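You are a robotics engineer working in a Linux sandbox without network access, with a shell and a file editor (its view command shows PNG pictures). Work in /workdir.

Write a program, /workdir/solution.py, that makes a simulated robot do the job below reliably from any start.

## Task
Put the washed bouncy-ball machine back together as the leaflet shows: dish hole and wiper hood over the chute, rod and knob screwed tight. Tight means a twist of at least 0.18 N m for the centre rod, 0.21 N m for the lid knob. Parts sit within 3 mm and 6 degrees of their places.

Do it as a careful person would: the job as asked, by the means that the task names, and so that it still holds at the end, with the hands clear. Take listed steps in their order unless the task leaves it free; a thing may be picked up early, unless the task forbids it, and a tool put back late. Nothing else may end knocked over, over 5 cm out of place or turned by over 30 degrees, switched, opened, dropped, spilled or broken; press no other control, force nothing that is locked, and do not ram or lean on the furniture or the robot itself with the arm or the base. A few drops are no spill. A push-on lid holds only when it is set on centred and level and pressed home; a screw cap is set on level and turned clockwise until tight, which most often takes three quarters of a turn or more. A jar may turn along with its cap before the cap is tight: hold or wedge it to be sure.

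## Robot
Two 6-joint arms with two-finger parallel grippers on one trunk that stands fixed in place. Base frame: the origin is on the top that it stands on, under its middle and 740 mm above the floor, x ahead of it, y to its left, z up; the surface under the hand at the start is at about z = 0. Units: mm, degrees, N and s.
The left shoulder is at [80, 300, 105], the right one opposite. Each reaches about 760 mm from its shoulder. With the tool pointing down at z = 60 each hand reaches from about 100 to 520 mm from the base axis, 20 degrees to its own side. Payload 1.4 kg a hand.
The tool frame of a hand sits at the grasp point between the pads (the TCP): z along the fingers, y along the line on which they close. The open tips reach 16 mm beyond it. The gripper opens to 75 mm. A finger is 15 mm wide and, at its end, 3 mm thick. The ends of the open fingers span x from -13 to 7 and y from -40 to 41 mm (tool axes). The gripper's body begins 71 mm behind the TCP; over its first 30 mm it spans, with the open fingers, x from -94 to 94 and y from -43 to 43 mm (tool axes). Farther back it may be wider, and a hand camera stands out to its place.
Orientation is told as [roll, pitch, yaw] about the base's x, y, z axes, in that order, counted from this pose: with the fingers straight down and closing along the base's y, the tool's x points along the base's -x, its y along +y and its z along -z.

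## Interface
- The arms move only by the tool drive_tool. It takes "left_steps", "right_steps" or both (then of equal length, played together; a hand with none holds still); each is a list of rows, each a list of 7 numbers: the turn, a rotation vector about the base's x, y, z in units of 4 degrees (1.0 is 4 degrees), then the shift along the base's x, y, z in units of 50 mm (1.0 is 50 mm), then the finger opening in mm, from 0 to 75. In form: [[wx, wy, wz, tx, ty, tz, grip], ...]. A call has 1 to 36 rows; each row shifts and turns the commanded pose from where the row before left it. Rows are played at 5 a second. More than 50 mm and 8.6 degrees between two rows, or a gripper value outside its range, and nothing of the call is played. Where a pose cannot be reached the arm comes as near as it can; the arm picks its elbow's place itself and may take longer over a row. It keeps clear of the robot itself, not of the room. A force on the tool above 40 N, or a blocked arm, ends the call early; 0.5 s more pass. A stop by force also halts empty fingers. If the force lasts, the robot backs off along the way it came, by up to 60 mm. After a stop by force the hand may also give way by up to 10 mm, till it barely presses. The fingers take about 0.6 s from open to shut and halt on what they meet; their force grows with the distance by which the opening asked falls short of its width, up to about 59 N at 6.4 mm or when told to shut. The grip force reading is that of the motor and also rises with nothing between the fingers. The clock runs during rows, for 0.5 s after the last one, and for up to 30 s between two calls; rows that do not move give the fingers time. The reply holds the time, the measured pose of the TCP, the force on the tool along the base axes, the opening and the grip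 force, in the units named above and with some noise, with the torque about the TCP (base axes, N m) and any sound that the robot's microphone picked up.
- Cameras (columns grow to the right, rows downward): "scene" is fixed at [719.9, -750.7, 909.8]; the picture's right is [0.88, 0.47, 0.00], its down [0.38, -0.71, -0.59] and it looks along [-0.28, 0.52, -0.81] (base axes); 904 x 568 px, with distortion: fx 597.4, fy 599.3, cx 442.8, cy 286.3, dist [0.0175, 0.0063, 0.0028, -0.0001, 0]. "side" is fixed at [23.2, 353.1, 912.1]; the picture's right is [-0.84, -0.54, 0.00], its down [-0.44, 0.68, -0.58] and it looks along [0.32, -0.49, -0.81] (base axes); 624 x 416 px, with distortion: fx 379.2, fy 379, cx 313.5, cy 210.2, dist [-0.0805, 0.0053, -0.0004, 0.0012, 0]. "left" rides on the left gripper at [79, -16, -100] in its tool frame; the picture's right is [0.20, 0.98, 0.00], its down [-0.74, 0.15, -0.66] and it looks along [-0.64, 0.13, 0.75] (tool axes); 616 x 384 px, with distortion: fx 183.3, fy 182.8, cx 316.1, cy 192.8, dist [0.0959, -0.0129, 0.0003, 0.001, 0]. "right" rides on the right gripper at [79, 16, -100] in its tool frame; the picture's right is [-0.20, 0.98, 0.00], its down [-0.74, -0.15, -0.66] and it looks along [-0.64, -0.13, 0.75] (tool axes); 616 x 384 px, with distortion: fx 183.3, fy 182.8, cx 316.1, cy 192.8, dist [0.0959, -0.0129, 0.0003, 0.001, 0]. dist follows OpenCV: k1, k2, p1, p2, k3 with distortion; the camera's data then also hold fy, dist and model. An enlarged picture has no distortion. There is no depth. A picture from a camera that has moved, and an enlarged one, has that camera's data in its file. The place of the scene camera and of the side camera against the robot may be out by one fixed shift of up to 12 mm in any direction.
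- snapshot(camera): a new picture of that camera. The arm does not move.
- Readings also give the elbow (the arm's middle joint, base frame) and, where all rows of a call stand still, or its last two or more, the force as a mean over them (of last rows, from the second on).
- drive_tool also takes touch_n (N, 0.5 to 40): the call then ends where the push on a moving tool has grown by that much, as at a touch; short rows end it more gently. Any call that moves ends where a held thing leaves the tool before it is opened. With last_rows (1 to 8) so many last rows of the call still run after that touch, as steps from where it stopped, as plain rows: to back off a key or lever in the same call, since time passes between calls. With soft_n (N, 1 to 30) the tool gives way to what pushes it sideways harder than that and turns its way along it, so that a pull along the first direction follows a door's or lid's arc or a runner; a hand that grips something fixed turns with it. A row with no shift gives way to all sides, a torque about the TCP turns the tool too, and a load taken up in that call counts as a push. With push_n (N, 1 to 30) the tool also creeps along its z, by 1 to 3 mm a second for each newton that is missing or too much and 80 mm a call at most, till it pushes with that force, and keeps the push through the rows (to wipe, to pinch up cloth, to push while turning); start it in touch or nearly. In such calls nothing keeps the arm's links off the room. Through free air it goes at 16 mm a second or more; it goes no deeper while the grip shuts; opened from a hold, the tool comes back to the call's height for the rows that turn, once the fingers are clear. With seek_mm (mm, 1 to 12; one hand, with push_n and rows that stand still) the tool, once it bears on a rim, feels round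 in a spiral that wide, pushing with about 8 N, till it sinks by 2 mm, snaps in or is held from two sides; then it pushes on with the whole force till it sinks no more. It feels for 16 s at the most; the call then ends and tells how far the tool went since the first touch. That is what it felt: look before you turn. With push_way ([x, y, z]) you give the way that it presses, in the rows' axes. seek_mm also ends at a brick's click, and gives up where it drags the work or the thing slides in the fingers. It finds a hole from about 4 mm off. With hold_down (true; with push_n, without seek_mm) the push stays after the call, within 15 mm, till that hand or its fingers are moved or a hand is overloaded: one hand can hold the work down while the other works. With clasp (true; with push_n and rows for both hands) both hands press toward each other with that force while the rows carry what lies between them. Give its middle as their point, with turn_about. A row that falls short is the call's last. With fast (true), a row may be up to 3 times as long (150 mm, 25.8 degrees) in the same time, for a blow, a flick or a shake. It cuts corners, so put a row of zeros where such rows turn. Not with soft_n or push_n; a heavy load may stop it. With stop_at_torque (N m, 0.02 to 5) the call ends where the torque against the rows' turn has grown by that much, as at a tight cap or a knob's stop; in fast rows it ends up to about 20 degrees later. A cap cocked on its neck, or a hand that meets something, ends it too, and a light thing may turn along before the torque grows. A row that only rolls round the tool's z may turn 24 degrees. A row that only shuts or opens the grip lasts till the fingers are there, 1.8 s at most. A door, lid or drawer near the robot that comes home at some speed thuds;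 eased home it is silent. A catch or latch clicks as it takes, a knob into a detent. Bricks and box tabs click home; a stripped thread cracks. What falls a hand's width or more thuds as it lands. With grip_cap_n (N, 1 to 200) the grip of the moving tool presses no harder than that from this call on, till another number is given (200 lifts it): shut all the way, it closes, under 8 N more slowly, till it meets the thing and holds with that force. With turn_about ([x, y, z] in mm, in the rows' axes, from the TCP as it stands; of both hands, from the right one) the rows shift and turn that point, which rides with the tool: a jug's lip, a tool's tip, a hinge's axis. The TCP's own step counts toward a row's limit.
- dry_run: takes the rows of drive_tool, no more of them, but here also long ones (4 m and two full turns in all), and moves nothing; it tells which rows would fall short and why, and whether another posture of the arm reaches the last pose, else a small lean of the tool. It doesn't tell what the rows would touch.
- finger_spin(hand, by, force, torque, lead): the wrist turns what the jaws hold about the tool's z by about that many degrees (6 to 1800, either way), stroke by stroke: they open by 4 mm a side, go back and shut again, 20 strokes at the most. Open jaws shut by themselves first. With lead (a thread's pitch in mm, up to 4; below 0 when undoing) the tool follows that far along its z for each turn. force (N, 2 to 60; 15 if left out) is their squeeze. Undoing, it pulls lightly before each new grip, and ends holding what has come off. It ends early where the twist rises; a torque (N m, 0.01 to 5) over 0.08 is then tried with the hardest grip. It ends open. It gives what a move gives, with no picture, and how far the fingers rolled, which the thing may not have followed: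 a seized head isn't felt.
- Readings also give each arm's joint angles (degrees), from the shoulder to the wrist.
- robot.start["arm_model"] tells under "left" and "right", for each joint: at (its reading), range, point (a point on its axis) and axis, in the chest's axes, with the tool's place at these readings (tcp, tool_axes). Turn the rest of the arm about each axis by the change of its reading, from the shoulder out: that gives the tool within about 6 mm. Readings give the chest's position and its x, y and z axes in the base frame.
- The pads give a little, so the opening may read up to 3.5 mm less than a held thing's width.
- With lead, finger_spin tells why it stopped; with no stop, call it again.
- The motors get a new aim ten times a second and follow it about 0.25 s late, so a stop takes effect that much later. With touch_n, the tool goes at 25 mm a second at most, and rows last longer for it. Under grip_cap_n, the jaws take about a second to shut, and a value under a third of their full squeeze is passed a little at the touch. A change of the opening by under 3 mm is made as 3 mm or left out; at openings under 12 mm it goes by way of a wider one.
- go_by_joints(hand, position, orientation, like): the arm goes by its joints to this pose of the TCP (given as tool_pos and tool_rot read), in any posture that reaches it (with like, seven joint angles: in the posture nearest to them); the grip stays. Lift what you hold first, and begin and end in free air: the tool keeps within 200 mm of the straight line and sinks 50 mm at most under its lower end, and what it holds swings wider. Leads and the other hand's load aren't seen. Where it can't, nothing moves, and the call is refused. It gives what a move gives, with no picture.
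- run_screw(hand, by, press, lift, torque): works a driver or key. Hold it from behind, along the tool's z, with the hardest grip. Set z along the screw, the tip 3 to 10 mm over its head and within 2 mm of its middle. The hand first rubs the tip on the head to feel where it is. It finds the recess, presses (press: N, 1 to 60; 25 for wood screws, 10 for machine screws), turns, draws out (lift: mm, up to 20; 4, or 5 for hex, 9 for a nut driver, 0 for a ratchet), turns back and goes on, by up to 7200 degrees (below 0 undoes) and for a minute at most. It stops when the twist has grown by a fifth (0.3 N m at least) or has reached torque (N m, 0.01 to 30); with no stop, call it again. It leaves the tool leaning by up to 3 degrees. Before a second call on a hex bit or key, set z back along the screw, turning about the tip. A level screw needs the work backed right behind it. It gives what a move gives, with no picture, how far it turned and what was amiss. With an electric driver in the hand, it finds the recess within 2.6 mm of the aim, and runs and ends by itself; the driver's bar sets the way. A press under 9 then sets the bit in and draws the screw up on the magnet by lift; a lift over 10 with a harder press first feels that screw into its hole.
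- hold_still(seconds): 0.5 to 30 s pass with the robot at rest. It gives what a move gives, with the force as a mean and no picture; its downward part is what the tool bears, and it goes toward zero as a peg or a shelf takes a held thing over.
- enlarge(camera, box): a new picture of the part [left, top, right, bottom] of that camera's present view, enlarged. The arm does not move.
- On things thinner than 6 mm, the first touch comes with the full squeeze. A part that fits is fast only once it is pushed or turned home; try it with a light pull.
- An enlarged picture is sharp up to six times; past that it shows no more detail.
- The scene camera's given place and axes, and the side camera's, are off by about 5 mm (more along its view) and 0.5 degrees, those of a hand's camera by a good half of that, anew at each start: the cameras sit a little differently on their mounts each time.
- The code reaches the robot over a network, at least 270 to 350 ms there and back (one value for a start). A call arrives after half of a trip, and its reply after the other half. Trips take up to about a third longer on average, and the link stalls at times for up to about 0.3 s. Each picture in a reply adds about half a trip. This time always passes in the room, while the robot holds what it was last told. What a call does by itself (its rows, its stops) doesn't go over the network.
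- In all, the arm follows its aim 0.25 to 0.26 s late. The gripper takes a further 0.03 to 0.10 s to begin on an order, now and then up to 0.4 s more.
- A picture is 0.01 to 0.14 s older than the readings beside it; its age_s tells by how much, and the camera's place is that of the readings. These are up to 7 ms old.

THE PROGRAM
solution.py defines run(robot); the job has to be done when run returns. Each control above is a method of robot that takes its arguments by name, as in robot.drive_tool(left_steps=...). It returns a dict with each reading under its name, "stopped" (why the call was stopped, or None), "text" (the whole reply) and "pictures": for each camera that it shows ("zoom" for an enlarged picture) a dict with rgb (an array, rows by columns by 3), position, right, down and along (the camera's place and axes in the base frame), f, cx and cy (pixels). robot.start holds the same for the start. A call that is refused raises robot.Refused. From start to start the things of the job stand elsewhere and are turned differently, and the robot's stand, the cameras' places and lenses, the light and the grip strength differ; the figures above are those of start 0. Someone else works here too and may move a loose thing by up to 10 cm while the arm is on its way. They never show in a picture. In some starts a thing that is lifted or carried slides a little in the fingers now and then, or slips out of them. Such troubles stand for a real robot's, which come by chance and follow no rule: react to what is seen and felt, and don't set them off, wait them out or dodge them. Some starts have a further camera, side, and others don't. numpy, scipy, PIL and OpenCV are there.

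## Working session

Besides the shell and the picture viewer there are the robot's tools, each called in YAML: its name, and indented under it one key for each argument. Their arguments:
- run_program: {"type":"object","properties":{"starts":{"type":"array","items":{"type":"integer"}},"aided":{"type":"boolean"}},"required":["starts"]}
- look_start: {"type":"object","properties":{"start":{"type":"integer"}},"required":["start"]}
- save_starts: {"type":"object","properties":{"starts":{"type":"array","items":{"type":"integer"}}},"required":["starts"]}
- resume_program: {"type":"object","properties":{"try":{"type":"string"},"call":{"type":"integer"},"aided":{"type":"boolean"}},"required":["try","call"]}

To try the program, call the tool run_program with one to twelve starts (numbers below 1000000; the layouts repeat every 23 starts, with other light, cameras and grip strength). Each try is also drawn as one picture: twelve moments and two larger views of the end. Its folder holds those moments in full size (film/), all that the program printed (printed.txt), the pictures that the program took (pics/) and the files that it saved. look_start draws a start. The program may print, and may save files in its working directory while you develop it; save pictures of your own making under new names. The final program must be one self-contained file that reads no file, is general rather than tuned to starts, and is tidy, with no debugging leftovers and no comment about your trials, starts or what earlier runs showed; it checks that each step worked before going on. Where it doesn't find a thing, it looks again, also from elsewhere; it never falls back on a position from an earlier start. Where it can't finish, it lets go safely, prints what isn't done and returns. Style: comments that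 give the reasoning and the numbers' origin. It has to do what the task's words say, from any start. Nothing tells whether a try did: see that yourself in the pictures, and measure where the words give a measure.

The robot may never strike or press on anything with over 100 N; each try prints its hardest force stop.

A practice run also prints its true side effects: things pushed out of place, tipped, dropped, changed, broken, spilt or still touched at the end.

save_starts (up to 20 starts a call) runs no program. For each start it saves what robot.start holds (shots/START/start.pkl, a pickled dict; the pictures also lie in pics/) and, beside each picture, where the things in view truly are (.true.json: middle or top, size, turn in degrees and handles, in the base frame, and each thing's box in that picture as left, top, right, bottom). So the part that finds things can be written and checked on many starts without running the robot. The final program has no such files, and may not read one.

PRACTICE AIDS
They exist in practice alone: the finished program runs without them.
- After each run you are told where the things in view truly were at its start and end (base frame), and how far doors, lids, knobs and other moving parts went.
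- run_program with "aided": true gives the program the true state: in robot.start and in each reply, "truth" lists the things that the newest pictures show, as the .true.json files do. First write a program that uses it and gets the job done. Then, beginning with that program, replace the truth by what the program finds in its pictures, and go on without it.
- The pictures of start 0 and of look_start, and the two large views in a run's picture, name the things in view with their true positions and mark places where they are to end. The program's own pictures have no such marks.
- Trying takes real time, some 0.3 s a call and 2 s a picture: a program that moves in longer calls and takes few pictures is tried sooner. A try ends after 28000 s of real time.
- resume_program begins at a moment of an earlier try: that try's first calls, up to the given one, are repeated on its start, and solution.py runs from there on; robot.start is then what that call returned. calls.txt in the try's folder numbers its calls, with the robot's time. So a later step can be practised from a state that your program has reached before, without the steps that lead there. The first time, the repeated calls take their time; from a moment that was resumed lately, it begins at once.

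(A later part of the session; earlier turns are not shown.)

```bash
cd /workdir; cat src/k_job*
```

```text
# ---------------------------------------------------------------- the job

DETOUR = 4  # setting a part down on the way counts as much as a few awkward grasps
HOP = 7  # mm; a short step sticks in the joints' friction, but a hop and a slow descent don't
EASY = 22  # what all the carries cost at the least


class Stuck(Trouble):
    """There is no way to do a step from where things stand."""


class Job(Finder):
    def __init__(self, robot):
        super().__init__(robot)
        self.shunned = {}  # extra cost of grasps that have failed
        self.tight = []  # the screws that are done
        self.turned = {name: 0.0 for name, part in PARTS.items() if part.tight}  # degrees by which the hand has turned each screw
        self.rehearsed = None  # where the foot stood when it was last found good enough

    # ---- planning

    def stand(self, part, T, things, **way):
        space = functools.lru_cache(None)(lambda side, opening: Space(self.belief.linkage(side), things, opening))
        return Stand(part, T, {side: self.belief.linkage(side) for side in SIDES}, space, **way)

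    def seat_stand(self, part, foot, things):
        return self.stand(part, foot @ part.seat, things, lift=part.over, sweep=FIRST_TURN if part.tight else 0, opening="loose")

    def lift_for(self, part):
        """How far a part has to go straight up from where it is to come free."""
        at = self.belief.pose(part.name, "foot")[:3, 3] - part.seat[:3, 3]
        top = part.over - at[2] if norm(at[:2]) < 40 else LIFT - self.belief.pose(part.name)[2, 3]
        return max(top, 5.0)

    def grasp_costs(self, part):
        return {side: np.array([g.cost + self.shunned.get((part.name, side, i), 0) for i, g in enumerate(part.grasps)])
                for side in SIDES}

    def take_off(self, part, things):
        """Where a part stands (None if it is in the hand), and what each grasp has cost once it is lifted."""
        own = self.grasp_costs(part)
        if self.held:
            return None, {side: np.where((np.arange(len(own[side])) == self.held.g) & self.holds(side), own[side], np.inf)
                          for side in SIDES}
        here = self.stand(part, self.belief.pose(part.name), things, lift=self.lift_for(part))
        return here, {side: own[side] + cost for side, cost in here.costs().items()}

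    def plan(self, part):
        """The next carry: to the seat, or first to a spot on the table from where that is easier."""
        things = self.things([part.name])
        here, before = self.take_off(part, things)
        seat = self.seat_stand(part, self.belief.pose("foot"), things)
        best, end = seat.choose(before), seat
        limit = best[0] - DETOUR if best else np.inf
        if limit > 0:
            own, ways = self.grasp_costs(part), []
            after = {side: own[side] + cost for side, cost in seat.costs().items()}
            for cost, T in self.free_spots(part, things):
                spot = self.stand(part, T, things)
                bound = sum(min((c[side] + spot.least(side)).min() for side in SIDES) for c in (before, after))
                ways.append((cost + bound, cost, spot))
            for bound, cost, spot in sorted(ways, key=first)[:120]:
                if bound >= limit - 0.3:
                    break
                there = spot.choose(before, limit - cost)
                onward = there and spot.choose(after, limit - cost - there[0])
                if onward:
                    limit = cost + there[0] + onward[0]
                    best, end = (limit + DETOUR, *there[1:]), spot
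        if best is None:
            raise Stuck("no grasp reaches both the %s and its seat" % part.name)
        return Leg(part, *best, here and here.place(*best[1:]), end.place(*best[1:]), None if end is seat else end.T)

    def to_come(self):
        return [part for part in PARTS.values() if part.name not in self.machine]

    def rehearse(self, foot, limit=np.inf):
        """What the carries to come would cost with the foot at that pose, played through on a copy up to a limit."""
        twin, total = copy.copy(self), 0.0
        twin.belief, twin.machine, twin.held = self.belief.copy(), list(self.machine), None
        twin.belief.value["foot"] = foot
        for part in self.to_come():
            try:
                total += twin.plan(part).cost
            except Stuck:
                total += 100
            if total > limit:
                break
            twin.belief.add(part.name, raised(part.seat, -part.thread), np.eye(6), "foot")
            twin.machine.append(part.name)
        return total

    def plan_foot(self):
        """A carry of the foot to where its seats are much easier to reach, or None."""
        part, limit = PARTS["foot"], self.rehearse(self.belief.pose("foot")) - 3 * DETOUR
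        if limit < EASY:
            return None
        things, ways, best = self.things(self.machine), [], None
        here, before = self.take_off(part, self.things(["foot"]))
        for cost, T in self.free_spots(part, things):
            spot = self.stand(part, T, things)
            there = spot.choose(before)
            if there:
                cost += there[0] + norm(T[:3, 3] - here.T[:3, 3]) / 100
                # The seats beside the post and the highest one are the hard ones.
                for hard in (PARTS["globe"], PARTS["chute"], PARTS["mechanism"]):
                    way = self.seat_stand(hard, T, {**things, "foot": (part.shape, T, 0)}).choose(self.grasp_costs(hard))
                    cost += way[0] if way else 30
                ways.append((cost, Leg(part, *there, here.place(*there[1:]), spot.place(*there[1:]), T)))
        level = lambda leg: Space(self.belief.linkage(leg.side), things, leg.grasp.width,
                                  load=(part.shape, inv(leg.grasp.T))).level_way(here.T, leg.spot) is not None
        for leg in itertools.islice(filter(level, (leg for _, leg in sorted(ways, key=first))), 6):
            cost = leg.cost + self.rehearse(leg.spot, limit - leg.cost)
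            if cost < limit:
                limit, best = cost, leg
        return best

    def plan_screw(self, part):
        """The grip for turning a screw, and the longest stroke that it allows. On a thin shaft the pads would slip."""
        thick = np.array([g.width > 20 for g in part.grasps])
        own = {side: np.where(thick, cost, np.inf) for side, cost in self.grasp_costs(part).items()}
        T, ways = raised(self.belief.pose("foot") @ part.seat, -part.thread), []
        for sweep in (120, 90, 65, 45, 30):
            stand = self.stand(part, T, self.things([part.name]), lift=part.thread + HOP, sweep=sweep)
            best = stand.choose(own)
            if best:
                ways.append((best[0] + 200 / sweep, Leg(part, *best, stand.place(*best[1:]), sweep=sweep)))
        if not ways:
            raise Stuck("no grip can turn the " + part.name)
        return min(ways, key=first)[1]

    def plan_aside(self):
        """The easiest way to set down what is in the hand."""
        part, best = self.held.part, None
        things = self.things(self.group(part.name))
        before = self.take_off(part, things)[1]
        for cost, T in self.free_spots(part, things):
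            spot, cost = self.stand(part, T, things), cost + norm((T - self.belief.pose(part.name))[:2, 3]) / 200
            there = spot.choose(before, best.cost - cost if best else np.inf)
            if there:
                best = Leg(part, cost + there[0], *there[1:], None, spot.place(*there[1:]), T)
        if best is None:
            raise Stuck("no room to set down the " + part.name)
        return best

    def next_leg(self):
        """What to do next, in the leaflet's order; None when all is done."""
        if self.held and self.held.name == "foot":
            return self.plan_aside()
        foot = self.belief.pose("foot")
        # With the body on it, the machine is too heavy for a hand.
        if not self.held and "body" not in self.machine and (self.rehearsed is None or norm(twist_to(self.rehearsed, foot)) > 20):
            leg = self.plan_foot()
            if leg:
                return leg
            self.rehearsed = foot
        for part in PARTS.values():
            if part.name not in self.machine:
                try:
                    return self.plan(part)
                except Stuck:
                    if not self.held:
                        raise
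                    return self.plan_aside()
            if part.tight and part.name not in self.tight:
                return self.plan_screw(part)
        return None

    def free_spots(self, part, things):
        """(cost, pose) of places to set a part down: between where things stood, so surely on the table."""
        grid = np.stack(np.meshgrid(np.arange(-12, 700, 12), np.arange(-588, 589, 12), [10.0]), -1)
        room = 80 - self.table.distance(grid)
        for shape, T, pad in {**FIXTURES, **things}.values():
            room = np.minimum(room, Hull(apply(T, shape.corners) * [1, 1, 100] - 100 * UP).distance(grid) - pad)
        rim = part.shape.corners[ConvexHull(part.shape.corners[:, :2]).vertices]
        rim = np.vstack([rim + t * (np.roll(rim, 1, 0) - rim) for t in np.arange(0, 1, 4 / max(len(rim) * 0.5, 16))])
        within_reach = (np.abs(grid - [340, 0, 0]) < [222, 450, 20]).all(-1)
        X, spots = grid[within_reach & (self.table.distance(grid) < 0) & (room > -part.shape.low[:2].max())] * [1, 1, 0], []
        for yaw in range(0, 360 // part.fold, 30) if len(X) else ():
            under = (X[:, None] + np.vstack([[0, 0, 0], apply(flat(0, 0, 0, yaw), rim)]) - grid[0, 0, 0])[..., :2] / 12
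            gap = cv2.remap(np.float32(room[..., 0]), np.float32(under), None, cv2.INTER_LINEAR).min(1)
            while gap.max() > 8:
                i = gap.argmax()
                spots.append((max(0, 30 - gap[i]) / 15, flat(*X[i], yaw)))
                gap[np.linalg.norm(X - X[i], axis=1) < 60] = 0
        return spots

    # ---- picking up and setting down

    def line_up(self, side, goal, look, within, slack=2):
        """Looks and corrects till the tool is at goal(), within that many mm and degrees, and slack more in height."""
        for attempt in range(6):
            look()
            miss = twist_to(self.belief.pose(side), goal())
            if max(norm(miss[:3]), norm(miss[3:5]), abs(miss[5]) - slack) < within + 0.35 * attempt:
                return
            self.glide(side, raised(goal(), HOP), goal(), pace=4)
        raise Trouble("the %s hand can't be lined up" % side)

    def pick(self, leg):
        part, name, side, grasp = leg.part, leg.name, leg.side, leg.grasp
        tool = lambda share: self.belief.pose(name) @ leg.take @ grasp.off(share)

        def look():
            if self.look(side, [name])[name] is False:
                raise Trouble("lost sight of the " + name)

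        self.grip[side] = grasp.wide
        self.approach(side, lambda: tool(1), name)
        self.line_up(side, lambda: tool(1), look, 2.0)
        self.glide(side, tool(0), pace=5)
        self.line_up(side, lambda: tool(0), look, 1.6)
        self.set_grip(side, 0)
        if not grasp.width - 4.5 < self.width(side) < grasp.width + 2.5:
            self.set_grip(side, grasp.wide)
            raise Trouble("missed the " + name)
        self.held, way, lift = leg, [self.belief.pose(side)], self.lift_for(part)
        self.belief.add(name, inv(grasp.T), np.diag(np.square([1.5, 2.5, 2.5, 1.5, 0.6, 1.5])), side)
        # A part that was pushed right up to one of the robot's pillars is drawn clear of it first.
        for _, T, _ in FIXTURES.values():
            X = (apply(self.belief.pose(name), part.shape.pts) - T[:3, 3]) * [1, 1, 0]
            short = PILLAR + 6 - np.linalg.norm(X, axis=1).min()
            if short > 0:
                way.append(shifted(way[0], short * unit(X.mean(0)) + 3 * UP))
        self.glide(side, *way, raised(way[-1], lift))
        self.look(side, [name])

    def let_go(self, opening):
        """Hands the part's weight over to what it stands on, so that the hand doesn't spring up, and opens."""
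        side, self.held = self.held.side, None
        self.glide(side, self.belief.pose(side), free=False)
        self.set_grip(side, opening)

    def withdraw(self, leg):
        self.glide(leg.side, self.belief.pose(leg.side) @ inv(leg.grasp.T) @ leg.grasp.off(1), pace=6)

    def put_down(self, leg):
        name, side = leg.name, leg.side
        tool = lambda h: raised(leg.spot, h) @ leg.put @ inv(self.belief.value[name])
        # The foot is so heavy that it would swing in the fingers if it were tilted on the way.
        level = self.space(side, self.width(side)).level_way(self.belief.pose(name), leg.spot) if name == "foot" else None
        if level is None:
            self.approach(side, lambda: tool(LIFT), None)
        elif self.move(side, [level]):
            raise Trouble("the %s hand was stopped with the foot" % side)
        self.look(side, [name])
        self.glide(side, tool(LIFT), tool(14))
        self.lower(leg, tool, 14, -12)
        T = self.belief.pose(name)
        self.let_go(leg.grasp.wide)
        self.belief.add(name, flat(*T[:2, 3], 0, yaw_of(T)), spread(0.03, 3, 5, 0.1))
        self.withdraw(leg)
        self.look(side, self.group(name))

    # ---- putting in

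    def height(self, leg, tool):
        """How far the held part is above where tool(0) would put it."""
        part = self.belief.value[leg.name]
        return ((self.belief.pose(leg.side) - tool(0)) @ part)[2, 3]

    def lower(self, leg, tool, start, end):
        """Goes down in short steps, since a soft wrist slides off what it is pressed on. Tells if it got there."""
        for h in np.linspace(start, end, int(np.ceil((start - end) / 4.5)) + 1)[1:]:
            self.move(leg.side, [self.joints(leg.side, np.array([tool(h + 2), tool(h)]))], free=False)
            if self.height(leg, tool) > h + 5:
                return False
        return True

    def sway(self, leg, T, radius, sink):
        """Circles round the tool pose T, pressing straight down just so hard that a free part would sink that far."""
        side, part = leg.side, self.belief.value[leg.name]
        q = self.joints(side, T)
        soft = ((self.aim_for(side, q) - self.aim_for(side, q, 1.0)) @ part)[2, 3]
        t = np.arange(1, 25) / 24
        size, a = np.sin(np.pi * t), 6 * np.pi * t
        way = [twisted(T, s * np.array([0, 0, 1.5 * np.sin(0.6 * b), radius * np.cos(b), radius * np.sin(b), 0]), (T @ part)[:3, 3])
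               for s, b in zip(size, a)]
        self.move(side, [[q, q], self.joints(side, np.array(way))], free=False, press=min(sink / soft, leg.part.weight + 4))

    def watch(self, leg, h, slip):
        """A look at the held part and the machine, either of which may have slipped by about that much."""
        belief, name = self.belief, leg.name
        belief.blur(name, spread(slip, slip, 0.7 * slip, 0.7 * slip))
        belief.blur("foot", spread(0.05, slip, slip, 0.05))
        seat = belief.pose("foot") @ leg.part.seat
        X = np.vstack([self.around([name], leg.side), apply(seat, leg.part.shape.corners),
                       *(seat[:3, 3] + d for d in np.vstack([np.eye(3), -np.eye(3)]) * 45)])
        there = self.look(leg.side, [name] + self.machine, X)
        if there["foot"] is False or there[name] is False:
            raise Trouble("lost sight of the " + (name if there["foot"] else "machine"))

    def insert(self, leg):
        part, name, side = leg.part, leg.name, leg.side
        seat = lambda h: self.belief.pose("foot") @ raised(part.seat, h) @ leg.put
        tool = lambda h: seat(h) @ inv(self.belief.value[name])
        self.approach(side, lambda: tool(part.over), "foot")
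        self.watch(leg, part.over, 1.0)
        self.glide(side, tool(part.over))
        for attempt in range(4):
            h = part.gates[0] + 5
            self.glide(side, tool(h + HOP), tool(h), pace=6)
            self.line_up(side, lambda: tool(h), lambda: self.watch(leg, h, 0.3), 0.7)
            for goal in [gate + 5 for gate in part.gates[1:]] + [-3]:
                while not self.lower(leg, tool, h, goal) and self.height(leg, tool) > 2:
                    h = self.height(leg, tool)
                    self.sway(leg, tool(h), 3.5, 8)
                    if self.height(leg, tool) > h - 2:
                        break
                    h = self.height(leg, tool)
                h = self.height(leg, tool)
                if h > goal + 6:
                    break
                if goal < 0:
                    self.sway(leg, tool(max(h, 0)), 1.5, 14)
                self.watch(leg, h, 0.6)
            if self.seated(part):
                return
            self.glide(side, raised(self.belief.pose(side), 6), tool(part.gates[0] + 14), pace=5, free=False)
            self.watch(leg, h, 1.5)
        raise Trouble("the %s doesn't go in" % name)

    def swing(self, side, T, axis, start, end, **options):
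        """Turns the tool pose T clockwise about an upright axis, from one angle to the other."""
        angles = start + (end - start) * ease(int(abs(end - start) / 4) + 3)
        return self.move(side, [self.joints(side, np.array([twisted(T, np.r_[-a * UP, 0, 0, 0], axis) for a in angles]))],
                         free=False, **options)

    def release(self, leg):
        part, name, side = leg.part, leg.name, leg.side
        if part.tight:
            self.swing(side, self.belief.pose(side), self.belief.pose(name)[:3, 3], 0, FIRST_TURN, press=part.weight + 1)
            self.turned[name] = FIRST_TURN
        self.belief.attach(name, "foot")
        self.let_go(leg.grasp.loose)
        self.belief.blur(name, spread(1.2, 1.5, 0.8, 1))
        self.machine.append(name)
        self.withdraw(leg)
        self.rise(side, name)
        for camera in self.cameras(side):
            view = self.photo(camera, self.around(self.machine, camera))
            if self.see(view, self.machine)[name]:
                if name == "wheel":
                    self.check_roll(view, name)
                if self.seated(part):
                    return
        self.machine.remove(name)
        self.belief.attach(name, None)
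        raise Trouble("the %s didn't stay in its place" % name)

    def check_roll(self, view, name):
        """A round part may have rolled in the fingers unseen, which only its holes tell."""
        fits = []
        for yaw in range(-45, 46, 15):
            guess = self.belief.copy()
            guess.value[name] = guess.value[name] @ flat(0, 0, 0, yaw)
            guess.blur(name, spread(0.1, 6, 0.1, 0.1))
            trial, scores, _ = self.judge(guess, view, self.machine)
            fits.append((scores.get(name, 0) + 0.04 * (yaw == 0), trial))
        self.belief = max(fits, key=first)[1]

    def seated(self, part):
        """Is it within the task's 3 mm and 6 degrees? Sideways the look is rough, but a part can only
        be down this far inside its guides, and they leave it less than 2 mm of play."""
        T = self.belief.pose(part.name, "foot")
        miss = (T - part.seat)[:3, 3]
        return (norm(miss[:2]) < 5 and abs(miss[2]) < 2.2 and tilt_of(T) < 3.5
                and (part.fold == ROUND or abs(wrap(yaw_of(T), 360 / part.fold)) < 4.5))

    # ---- screwing

    def stroke(self, side, T, axis, sweep, step, idle=0.0):
        """Turns clockwise from T in steps. The twist (N m) after each, less what the joints' friction reads."""
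        marks, width, twists = np.linspace(0, sweep, -(-sweep // step) + 1), self.width(side), []
        for start, end in zip(marks, marks[1:]):
            # From about 0.7 N m on, the whole machine would turn on the table.
            stopped = self.swing(side, T, axis, start, end, stop_at_torque=0.6)
            wrench = self.wrench(side)
            twists.append(wrench[2] + np.cross(T[:3, 3] - axis, wrench[3:])[2] / 1000 - idle)
            # Pads that slide round a tight screw walk off it by and by.
            if stopped or self.width(side) < width - 1.2 or sum(np.array(twists) > 0.1) >= 4:
                break
        return twists

    def swing_back(self, side, T, axis):
        """Takes the open hand back round the axis to T, by a hop, since it would sag on a level way."""
        angle = yaw_of(self.belief.pose(side) @ inv(T))
        way = [twisted(T, np.r_[UP * angle * (1 - t), UP * HOP * min(1, 3 * t)], axis) for t in ease(int(abs(angle) / 4) + 3)]
        down = [raised(T, HOP * (1 - t)) for t in ease(5)]
        if self.move(side, [self.joints(side, np.array(poses)) for poses in (way, down)]):
            raise Trouble("the %s hand was stopped beside the screw" % side)

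    def tighten(self, leg):
        """Turns a screw down with the hardest grip, till it stands and the pads slide round it."""
        part, name, side, grasp, sweep = leg.part, leg.name, leg.side, leg.grasp, leg.sweep
        left = lambda: max(self.belief.value[name][2, 3] - part.seat[2, 3] + part.thread, 0)
        axis = lambda: apply(self.belief.pose("foot"), [*self.belief.value[name][:2, 3], part.seat[2, 3] - part.thread + left()])
        upright = self.belief.pose("foot")[:3, :3]
        tool = lambda share=0: pose(upright, axis()) @ leg.take @ grasp.off(share)

        def look():
            # The screw goes down, and it shakes the parts under it in their play.
            self.belief.blur(name, spread(0.05, 0, 0.05, 0.4))
            for under in self.machine[-3:-1]:
                self.belief.blur(under, spread(0.15, 0.3, 0.25, 0.1))
            self.belief.blur("foot", spread(0.02, 0.5, 0.3, 0.02))
            if self.look(side, self.machine, axis() + 70 * np.vstack([np.eye(3), -np.eye(3)]))["foot"] is False:
                raise Trouble("lost sight of the machine")

        self.grip[side] = grasp.wide
        self.approach(side, lambda: tool(1), "foot")
        self.line_up(side, lambda: tool(1), look, 2.0)
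        self.glide(side, tool(), pace=5)
        self.line_up(side, tool, look, 1.5, slack=0)
        idle, twists = np.mean(self.stroke(side, tool(), axis(), sweep, 15)), []
        for _ in range(0, int(360 * (part.thread / PITCH + 5)), min(sweep, 60)):
            self.swing_back(side, tool(), axis())
            self.line_up(side, tool, look, 1.5, slack=0)
            self.set_grip(side, 0)
            if abs(self.width(side) - grasp.width) > 4:
                raise Trouble("missed the " + name)
            # In the thread's last turn the twist is read more often.
            last = self.turned[name] > 360 * (part.thread / PITCH - 1) or left() < 0.5
            twists += self.stroke(side, tool(), axis(), sweep, 15 if last else 60, idle)
            self.turned[name] += yaw_of(tool() @ inv(self.belief.pose(side)))
            self.set_grip(side, grasp.wide)
            # The readings scatter, and at rest they fall short of the twist in the move; a free run reads 0.04.
            recent = np.sort(twists[-16:])
            if (self.turned[name] > 360 * (part.thread / PITCH + 0.5) and len(recent) == 16
                    and recent[3] > 0.6 * part.tight and recent[-3] > part.tight):
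                print("The %s holds a twist of %.2f N m." % (name, recent[-3]))
                self.tight.append(name)
                self.swing_back(side, tool(), axis())
                return self.withdraw(leg)
        raise Trouble("the %s doesn't get tight" % name)

    # ---- the steps, and what to do after a mishap

    def back_out(self, leg):
        """Takes the hand, with its load if it still has one, away from what it was working on."""
        name, side = leg.name, leg.side
        if self.held and self.width(side) < max(0.7, leg.grasp.width - 5):
            self.held = None
            self.forget(name)
        if self.held:
            self.glide(side, raised(self.belief.pose(side), self.lift_for(leg.part)), pace=5, free=False)
        else:
            if self.grip[side] == 0:
                self.set_grip(side, leg.grasp.loose)
            if self.space(side, self.grip[side]).gap(self.belief.q[side]) < 15:
                self.withdraw(leg)

    def fell_in(self, side, part):
        """A part that was lost right over its seat may lie in it or on its rim. Tells if it does."""
        name, T = part.name, self.belief.pose(part.name, "foot")
        for camera in self.cameras(side) if norm((T - part.seat)[:2, 3]) < 25 else []:
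            view, fits = self.photo(camera, self.around(self.machine, camera) + UP * part.shape.high[2] / 2), []
            for h in (0, *part.gates):
                guess = self.placed(name, np.eye(4))
                guess.add(name, flat(*part.seat[:2, 3], part.seat[2, 3] + h, yaw_of(T)), spread(3, 4, 3, 3), "foot")
                trial, scores, _ = self.judge(guess, view, self.machine + [name])
                fits.append((scores.get(name, 0), trial))
            score, belief = max(fits, key=first)
            if score > FOUND + 0.1:  # the seat's own edges may pass for some of the part's
                self.belief = belief
                if self.seated(part):
                    self.machine.append(name)
                else:
                    belief.attach(name, None)
                return True
        return False

    def recover(self, leg):
        name, side = leg.name, leg.side
        self.shunned[name, side, leg.g] = self.shunned.get((name, side, leg.g), 0) + 2
        for step in (lambda: self.back_out(leg), lambda: self.rise(side)):
            with contextlib.suppress(Trouble):
                step()
        if self.held:
            self.jolt(self.belief, name, 2)
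            self.look(side, [name])
        elif name not in self.machine and not (name in self.belief.shapes and self.confirm(side, name)):
            if not self.fell_in(side, leg.part):
                self.find(side, name)
        if "foot" not in self.belief.shapes or self.belief.parent["foot"] is None and self.confirm(side, "foot") is False:
            self.find(side, "foot")

    def carry_out(self, leg):
        self.park(SIDES[leg.side == "left"])
        if leg.sweep:
            return self.tighten(leg)
        if not self.held:
            self.pick(leg)
        self.held = leg
        if leg.spot is not None:
            return self.put_down(leg)
        self.insert(leg)
        self.release(leg)

    def assemble(self):
        mishaps = dict.fromkeys(PARTS, 0)
        for leg in iter(self.next_leg, None):
            try:
                self.carry_out(leg)
                mishaps[leg.name] += 0.5  # so that setting down and picking up can't go on for ever
            except Moved:
                mishaps[leg.name] += 0.5
            except Trouble:
                mishaps[leg.name] += 1
                self.recover(leg)
            if mishaps[leg.name] > 10:
                raise Trouble("the %s doesn't get to its place" % leg.name)

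    def clear_off(self):
        """Sets down what is still in the hand, and takes both hands away."""
        for _ in range(3):
            with contextlib.suppress(Trouble):
                if self.held:
                    self.carry_out(self.plan_aside())
        for side in SIDES:
            with contextlib.suppress(Trouble):
                self.park(side)


def run(robot):
    job = Job(robot)
    try:
        job.survey()
        job.assemble()
    except Trouble as trouble:
        print("Stopped:", trouble)
    job.clear_off()
    undone = [part.name for part in PARTS.values() if part.name not in (job.tight if part.tight else job.machine)]
    print("Not done: " + ", ".join(undone) if undone else "The machine is together, with rod and knob tight.")
```

```bash
cd /workdir; cat src/h_plan* src/j_room*
```

```text
# ---------------------------------------------------------------- grasps

LIFT = 40  # mm that a hand goes straight up or down next to a part


class Grasp:
    """The tool's pose in a part's frame, closing on a level line and leaning about that line."""

    def __init__(self, x, y, low, bearing, width, cost, lean, top):
        R = turn(UP * (bearing - 90)) @ turn([0, -lean, 0]) @ TOOL_DOWN
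        tip = min(R[2] @ (7, 0, 16), R[2] @ (-3, 0, 16))
        self.T = pose(R, (x - 9 * R[0, 2], y - 9 * R[1, 2], low - tip))
        self.low, self.width, self.lean, self.cost = low, width, lean, cost + abs(lean - 5) / 30
        self.wide, self.loose = min(75.0, width + 18), max(13.0, width + 7)
        # The empty hand comes and goes from above, but from the side where the part stands far above it.
        self.away = UP * LIFT if top - low < 30 else UP * 20 - 45 * unit(R[:, 2] * [1, 1, 0])

    def off(self, share):
        return shifted(self.T, self.away * share)


class Part:
    """seat: its place in the foot's frame. fold: in how many ways round it fits. weight: in N.

    over: the height above the seat at which it clears the machine. gates: the heights at which it
    enters a narrow place on the way down. sites: where the fingers may close, as (x, y, height of
    the fingertips, bearing of the closing line, width, cost). A screw's seat is where its thread
    begins; thread is how far it goes down from there, and tight the twist (N m) that it needs.
    """

    def __init__(self, name, seat, fold, weight, over, gates, sites, thread=0.0, tight=None):
        self.name, self.shape, self.seat, self.fold, self.weight = name, SHAPES[name], flat(*seat), fold, weight
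        self.over, self.gates, self.sites, self.thread, self.tight = over, gates, sites, thread, tight
        self.turns = np.array([flat(0, 0, 0, 360 * k / fold) for k in range(fold)])

    def grasps(self):
        """Those that the open hand can reach without touching the part."""
        flips = (0,) if self.fold % 2 == 0 and all(s[:2] == (0, 0) for s in self.sites) else (0, 180)
        grasps = [Grasp(x, y, low, bearing + flip, width, cost, lean, self.shape.high[2])
                  for x, y, low, bearing, width, cost in self.sites
                  for flip in flips for lean in (-30, -20, -10, 0, 10, 20, 28, 36, 44, 52, 60, 68, 76, 84)]
        way = lambda g: np.array([g.off(share) for share in (0, 0.2, 0.5, 1)])
        return [g for g in grasps if min(gap_to(self.shape, np.eye(4), carried(way(g), hand_balls(side, g.loose + 2)), 3).min()
                                         for side in SIDES) > 0.5]

    @functools.lru_cache(None)
    def tools(self, lift, sweep):
        """For each grasp and way round, the tool's poses as it lifts, turns, and comes from afar."""
        way = [flat(0, 0, h) for h in np.linspace(0, lift, 4)] + [flat(0, 0, 0, -a) for a in range(sweep, 0, -25)]
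        return self.turns[:, None] @ np.array([[step @ g.T for step in way] + [g.off(1)] for g in self.grasps])[:, None]


def round_sites(radius, low, width, count, cost=0.0):
    angles = np.arange(count) * (360 if radius else 180) / count
    return [(radius * np.cos(np.radians(a)), radius * np.sin(np.radians(a)), low, a, width, cost) for a in angles]


ROUND = 24  # a round part is tried every 15 degrees
PITCH = 1.0  # mm that the M6 threads go down in a turn
FIRST_TURN = 30  # degrees by which a screw is turned into its thread before it is let go
PARTS = {part.name: part for part in (
    Part("foot", (0, 0, 0), 1, 8.0, LIFT, (), round_sites(0, 105, 14, 12) + round_sites(0, 75, 14, 12, 0.5)),
    Part("cup", (0, 29, 12), 2, 0.2, 30, (7,),
         [(0, 0, 17, 0, 56, 0), (0, 0, 24, 0, 56, 0.3), (0, 6, 24, 0, 56, 0.6), (0, 12.5, 25, 90, 2.8, 1),
          (0, 0, 22, 90, 27.8, 0), (17, 0, 22, 90, 27.8, 0.6), (-17, 0, 22, 90, 27.8, 0.6)]),
    Part("chute", (0, -44.6, 12), 1, 0.6, 30, (7,),
         [(0, 5, 12, 0, 38, 0), (0, 0, 21, 0, 38, 0.3), (0, -10, 17, 0, 38, 0.6), (0, -30.75, 8, 90, 2.5, 2),
          (0, 0, 6, 90, 64, 1)]),
    Part("body", (0, 0, 12), 1, 3.0, 168, (33, 12),
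         both(lambda s: (54.3 * s, 0, 76, 0, 3.4, 0)) + [(0, 54.3, 76, 90, 3.4, 0)]
         + both(lambda s: (54.3 * s, 25, 82, 0, 3.4, 1.5)) + both(lambda s: (54.3 * s, -25, 82, 0, 3.4, 1.5))),
    Part("mechanism", (0, -55.5, 56), 1, 1.7, 80, (56,), [(0, 1.45, 45.5, 90, 12.1, 0.5), (0, 1.45, 39, 90, 12.1, 0)]),
    # At the dish's front a fingertip could dip into the hole.
    Part("dish", (0, 0, 105), 1, 1.4, 85, (59, 7), [site for site in round_sites(57, 13, 9.1, 16) if site[3] != 270]),
    Part("wheel", (0, 0, 116), 1, 0.8, 72, (48, 13), round_sites(0, 14, 28, 12)),
    Part("wiper", (0, 0, 130), 1, 0.2, 50, (23, 12),
         [(0, 0, 11, 0, 26, 0), (0, 0, 15, 0, 26, 0.5), (0, 0, 15.5, 90, 26, 1.5), (0, -32, 4, 0, 44, 1.5)]),
    Part("rod", (0, 0, 159.5), ROUND, 0.9, 34, (4.5,),
         [(0, 0, 5, 0, 26, 0), (0, 0, 25, 0, 8, 0.5), (0, 0, 45, 0, 8, 1), (0, 0, 70, 0, 8, 1.5)], 6.5, 0.18),
    Part("globe", (0, 0, 131), ROUND, 1.1, 152, (12,), [(55, 0, 82, 0, 4, 0), (55, 0, 87, 0, 4, 1.5), (55, 0, 91, 0, 4, 3)]),
    Part("lid", (0, 0, 224), ROUND, 1.0, 64, (44, 6), [(0, 0, 20.5, 0, 36, 0)]),
    Part("knob", (0, 0, 260), ROUND, 0.5, 36, (8,), [(0, 0, 7, 0, 31.4, 0)], 4, 0.21),
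)}


class Stand:
    """A part standing at T: what each grasp costs there, with the hand going straight up by lift
    and turning clockwise by sweep. space(side, opening) gives the room to move in."""

    def __init__(self, part, T, linkages, space, lift=LIFT, sweep=0, opening="wide"):
        self.part, self.T, self.space, self.opening, self.checked = part, T, space, opening, {}
        tools, self.q, self.bound = T @ part.tools(round(lift), sweep), {}, {}
        for side in SIDES:
            self.q[side], room = linkages[side].joints(tools)
            room = room.min(-1)
            self.bound[side] = np.where(room > 4, np.maximum(0, 14 - room) / 4, np.inf)

    def least(self, side):
        return self.bound[side].min(1)

    def best(self, side, g):
        """(cost, way round) of a grasp, once the room it needs has been checked."""
        if (side, g) not in self.checked:
            best, space = (np.inf, 0), self.space(side, getattr(self.part.grasps[g], self.opening))
            for k in np.argsort(self.bound[side][g]):
                if self.bound[side][g, k] >= best[0] - 0.2:
                    break
                gap = space.gap(self.q[side][g, k], 12).min()
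                if gap > 1:
                    best = min(best, (self.bound[side][g, k] + max(0, 9 - gap) / 4 + max(0, 3.5 - gap), k))
            self.checked[side, g] = best
        return self.checked[side, g]

    def costs(self):
        return {side: np.array([self.best(side, g)[0] for g in range(len(self.part.grasps))]) for side in SIDES}

    def choose(self, before, limit=np.inf):
        """The cheapest (cost, side, grasp) here, given what each grasp has cost before."""
        best = None
        for bound, side, g in sorted((c, side, g) for side in SIDES for g, c in enumerate(before[side] + self.least(side))):
            if bound >= limit:
                break
            cost = before[side][g] + self.best(side, g)[0]
            if cost < limit:
                limit, best = cost, (cost, side, g)
        return best

    def place(self, side, g):
        """The turn of the part under which that grasp is best."""
        return self.part.turns[self.best(side, g)[1]]


class Leg:
    """One carry: the arm, the grasp, how the part is turned for it at either end, and the spot on the
    table where it goes (None for its seat). With a sweep, it is the turning of a screw in such strokes."""

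    def __init__(self, part, cost, side, g, take, put=None, spot=None, sweep=0):
        self.part, self.side, self.g, self.take, self.put, self.spot = part, side, g, take, put, spot
        self.name, self.grasp, self.cost, self.sweep = part.name, part.grasps[g], cost, sweep


# ---------------------------------------------------------------- looking and moving about

SEEN, SURE = 0.43, 0.75  # share of edges found: chance gives up to about 0.4, a true fit 0.5 to 0.95
SHIFT = 100  # mm by which someone may move a thing


PARKED, PEERING = (-25, 68, 80), (-15, 82, 84)  # shoulder, elbow and wrist: out of the way, and looking at the table


def folded(side, outward=55, roll=0, bends=PARKED):
    """An arm folded up high over its base, turned that far toward its own side."""
    sign = 1.0 if side == "left" else -1.0
    return np.array([sign * outward, *bends, 0, sign * roll])


class Scout(Rig):
    def __init__(self, robot):
        super().__init__(robot)
        self.machine = ["foot"]

    def group(self, name):
        """The things that move with this one."""
        return list(self.machine) if name in self.machine else [name]

    def envelope(self, name):
        """Corners of the hull round a thing and all that moves with it, in its own frame."""
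        X = np.vstack([SHAPES[name].corners] + [apply(self.belief.value[n], SHAPES[n].corners) for n in self.group(name)[1:]])
        return X[ConvexHull(X).vertices]

    def loose(self):
        """What stands on the table; the foot stands for all that is on it."""
        return [n for n in self.belief.shapes if self.belief.parent[n] is None]

    def note_table(self):
        """Whatever lies between the things and the robot's bases is surely table."""
        X = np.vstack([apply(self.belief.pose(n), SHAPES[n].corners) for n in self.loose()] + list(BASE.values()))
        self.table = Hull([(x, y, z) for x, y, _ in X for z in (-100, 100)])

    def around(self, names, camera):
        """Points round these things, as far out as they may be off."""
        belief = self.belief
        doubt = max(np.sqrt(np.trace(belief.cov(n, camera + " eye")[3:, 3:])) for n in names)
        X = np.vstack([apply(belief.pose(n), belief.shapes[n].corners) for n in names])
        return np.vstack([X + d for d in np.vstack([np.eye(3), -np.eye(3)]) * (3 + 2 * doubt)])

    def judge(self, belief, view, names):
        """The belief fitted to a picture, the share of each thing's edges that the picture bears out, and
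        a merit for choosing between two fits, in which a bold outline counts for more than a faint seam."""
        trial, sights = belief.fitted([view], names)
        scores, merits = {}, {}
        for name in names:
            # The machine is judged as a whole, since most of its parts show little.
            mine = [s for s in sights if s.thing in (self.group(name) if name == "foot" else [name])]
            count = sum(len(s.pts) for s in mine)
            if count > 25:
                # Glass shows only some of its edges, by chance as well as in a true fit.
                scores[name] = sum(len(s.pts) * s.match for s in mine) / count * (1.4 if belief.shapes[name].clear else 1)
                merits[name] = scores[name] + sum(len(s.pts) * s.bold for s in mine) / count
        return trial, scores, merits

    def jolt(self, belief, name, size=1):
        """Allows for a slide between the pads, or for a nudge on the table."""
        side = belief.parent[name]
        R = axes_of(belief.pose(side))
        belief.blur(name, size ** 2 * (R @ np.diag(np.square([1, 5, 2, 7, 0.3, 7])) @ R.T if side else spread(0.03, 4, 4, 0.1)))

    def forget(self, name):
        self.belief.attach(name, None)
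        self.belief.shapes.pop(name, None)

    def see(self, view, names, keep=True):
        """Fits things to a picture. Those that it doesn't bear out are left as they were.

        Tells for each whether it is there, or None where too little of it is in sight.
        """
        for name in set(names) - set(SIDES):
            self.belief.blur(name, spread(0.03, 0.08, 0.08, 0.03))
        trial, scores, merits = self.judge(self.belief, view, names)
        parent = self.belief.parent
        weak = [n for n in scores if n in PARTS and (parent[n] in SIDES or parent[n] is None and scores[n] < SURE)]
        if weak and keep:
            shaken = self.belief.copy()
            for name in weak:
                self.jolt(shaken, name)
            _, second, better = self.judge(shaken, view, names)
            weak = [n for n in weak if second.get(n, 0) > SEEN and better[n] > merits[n] + 0.1]
            for name in weak:
                self.jolt(self.belief, name)
            if weak:
                trial, scores, _ = self.judge(self.belief, view, names)
        there = {n: bool(scores[n] > SEEN) if n in scores else None for n in names}
        if keep:
            right = [n for n in names if there[n] and not (n in self.machine and there.get("foot") is False)]
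            if right:
                self.belief = trial if False not in there.values() else self.belief.fitted([view], right)[0]
        return there

    def look(self, camera, names, X=None):
        return self.see(self.photo(camera, self.around(names, camera) if X is None else X), names)

    def cameras(self, side=None):
        """This hand's camera first, then the fixed ones; a parked hand looks away from the work."""
        cameras = [camera for camera in self.lenses if camera not in SIDES or not self.parked(camera)]
        return sorted(cameras, key=lambda camera: (camera != side, camera in SIDES))

    def in_sight(self, camera, name):
        """The share of a thing that a camera could see now."""
        return self.belief.in_view(self.masked(View(camera + " eye", self.lenses[camera])), self.group(name))

    def space(self, side, opening, zones={}):
        """The room for an arm and its load."""
        belief, mate = self.belief, SIDES[side == "left"]
        load = (self.held.part.shape, belief.value[self.held.name]) if self.holds(side) else None
        return Space(belief.linkage(side), {**self.things(), **zones}, opening, arm_balls(mate, self.frames(mate)), load)

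    def things(self, without=()):
        belief = self.belief
        without = (*SIDES, *without, *(m for n in belief.shapes if belief.parent[n] in SIDES for m in self.group(n)))
        things = {n: (shape, belief.pose(n), 0 if n in self.machine else 2 if n in PARTS else 4)
                  for n, shape in belief.shapes.items() if n not in without}
        if "leaflet" in things:
            things["wall"] = (WALL, belief.pose("leaflet"), 0)
        return things

    def wary_space(self, side):
        """The room that is left wherever a part may have been moved to meanwhile."""
        zones = {}
        for name in set(self.loose()) & set(PARTS):
            X = self.envelope(name)
            zone = pillar(round(np.hypot(*X[:, :2].T).max() + SHIFT, -1), round(X[:, 2].max(), -1))
            zones[name + " zone"] = (zone, flat(*self.belief.pose(name)[:2, 3]), -10)
        if not set(PARTS) <= set(self.belief.shapes):
            zones["unknown zone"] = (pillar(1000, SHAPES["foot"].high[2]), np.eye(4), 0)
        return self.space(side, self.grip[side] or self.width(side), zones)

    def travel(self, side, q, wary=False):
        if np.abs(q - self.belief.q[side]).max() < 1:
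            return
        near = self.space(side, self.grip[side] or self.width(side))
        for space, keep in [(self.wary_space(side), 20)] * wary + [(near, 25), (near, 10)]:
            corners = space.route(self.belief.q[side], q, self.rng, keep)
            if corners is not None:
                stopped = self.follow(side, corners)
                if stopped:
                    raise Trouble("the %s arm was stopped on its way: %s" % (side, stopped))
                return
        raise Trouble("no free way for the %s arm" % side)

    def above(self, side, T, target=None):
        """Joint angles of a safe pose over T, if possible with the target well inside the hand's picture."""
        out = unit((T[:3, 3] - BASE[side]) * [1, 1, 0])
        # High up, the arm can only point outward.
        moves = np.array([(up, lean, back) for up in range(0, 320, 20) for lean in range(-40, 61, 10)
                          for back in range(-80, 241, 40)], float)
        poses = np.array([twisted(T, np.r_[np.cross(out, UP) * lean, UP * up - out * back]) for up, lean, back in moves])
        cost = np.abs(moves) @ [1, 2, 1.2]
        if target is not None:
            eyes = poses @ self.belief.value[side + " eye"]
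            x = np.einsum("nij,ni->nj", eyes[:, :3, :3], target - eyes[:, :3, 3])
            cost += 15 * np.maximum(0, np.degrees(np.arctan2(np.abs(x[:, :2]), x[:, 2:])) - [45, 32]).sum(1)
        q, room = self.belief.linkage(side).joints(poses[np.argsort(cost)])
        space, q = self.wary_space(side), q[room > 6]
        for i in range(0, len(q), 30):
            free = np.flatnonzero(space.gap(q[i:i + 30]) > 22)
            if len(free):
                return q[i + free[0]]
        return None

    def rise(self, side, name=None):
        q = self.above(side, self.belief.pose(side), name and self.belief.pose(name)[:3, 3])
        if q is not None:
            self.travel(side, q)

    def wake(self):
        """Nothing is known of the table yet, so the hands first go straight up, above all but the leaflet."""
        for side in SIDES:
            T = self.belief.pose(side)
            out = unit((T[:3, 3] - BASE[side]) * [1, 1, 0])
            self.glide(side, twisted(T, np.r_[np.cross(out, UP) * 35, UP * (250 - T[2, 3])]), pace=15)
            self.follow(side, [self.belief.q[side], folded(side)])

    def parked(self, side):
        return np.abs(self.belief.q[side] - folded(side)).max() < 5

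    def park(self, side):
        if not self.parked(side):
            self.rise(side)
            self.travel(side, folded(side), wary=True)
```

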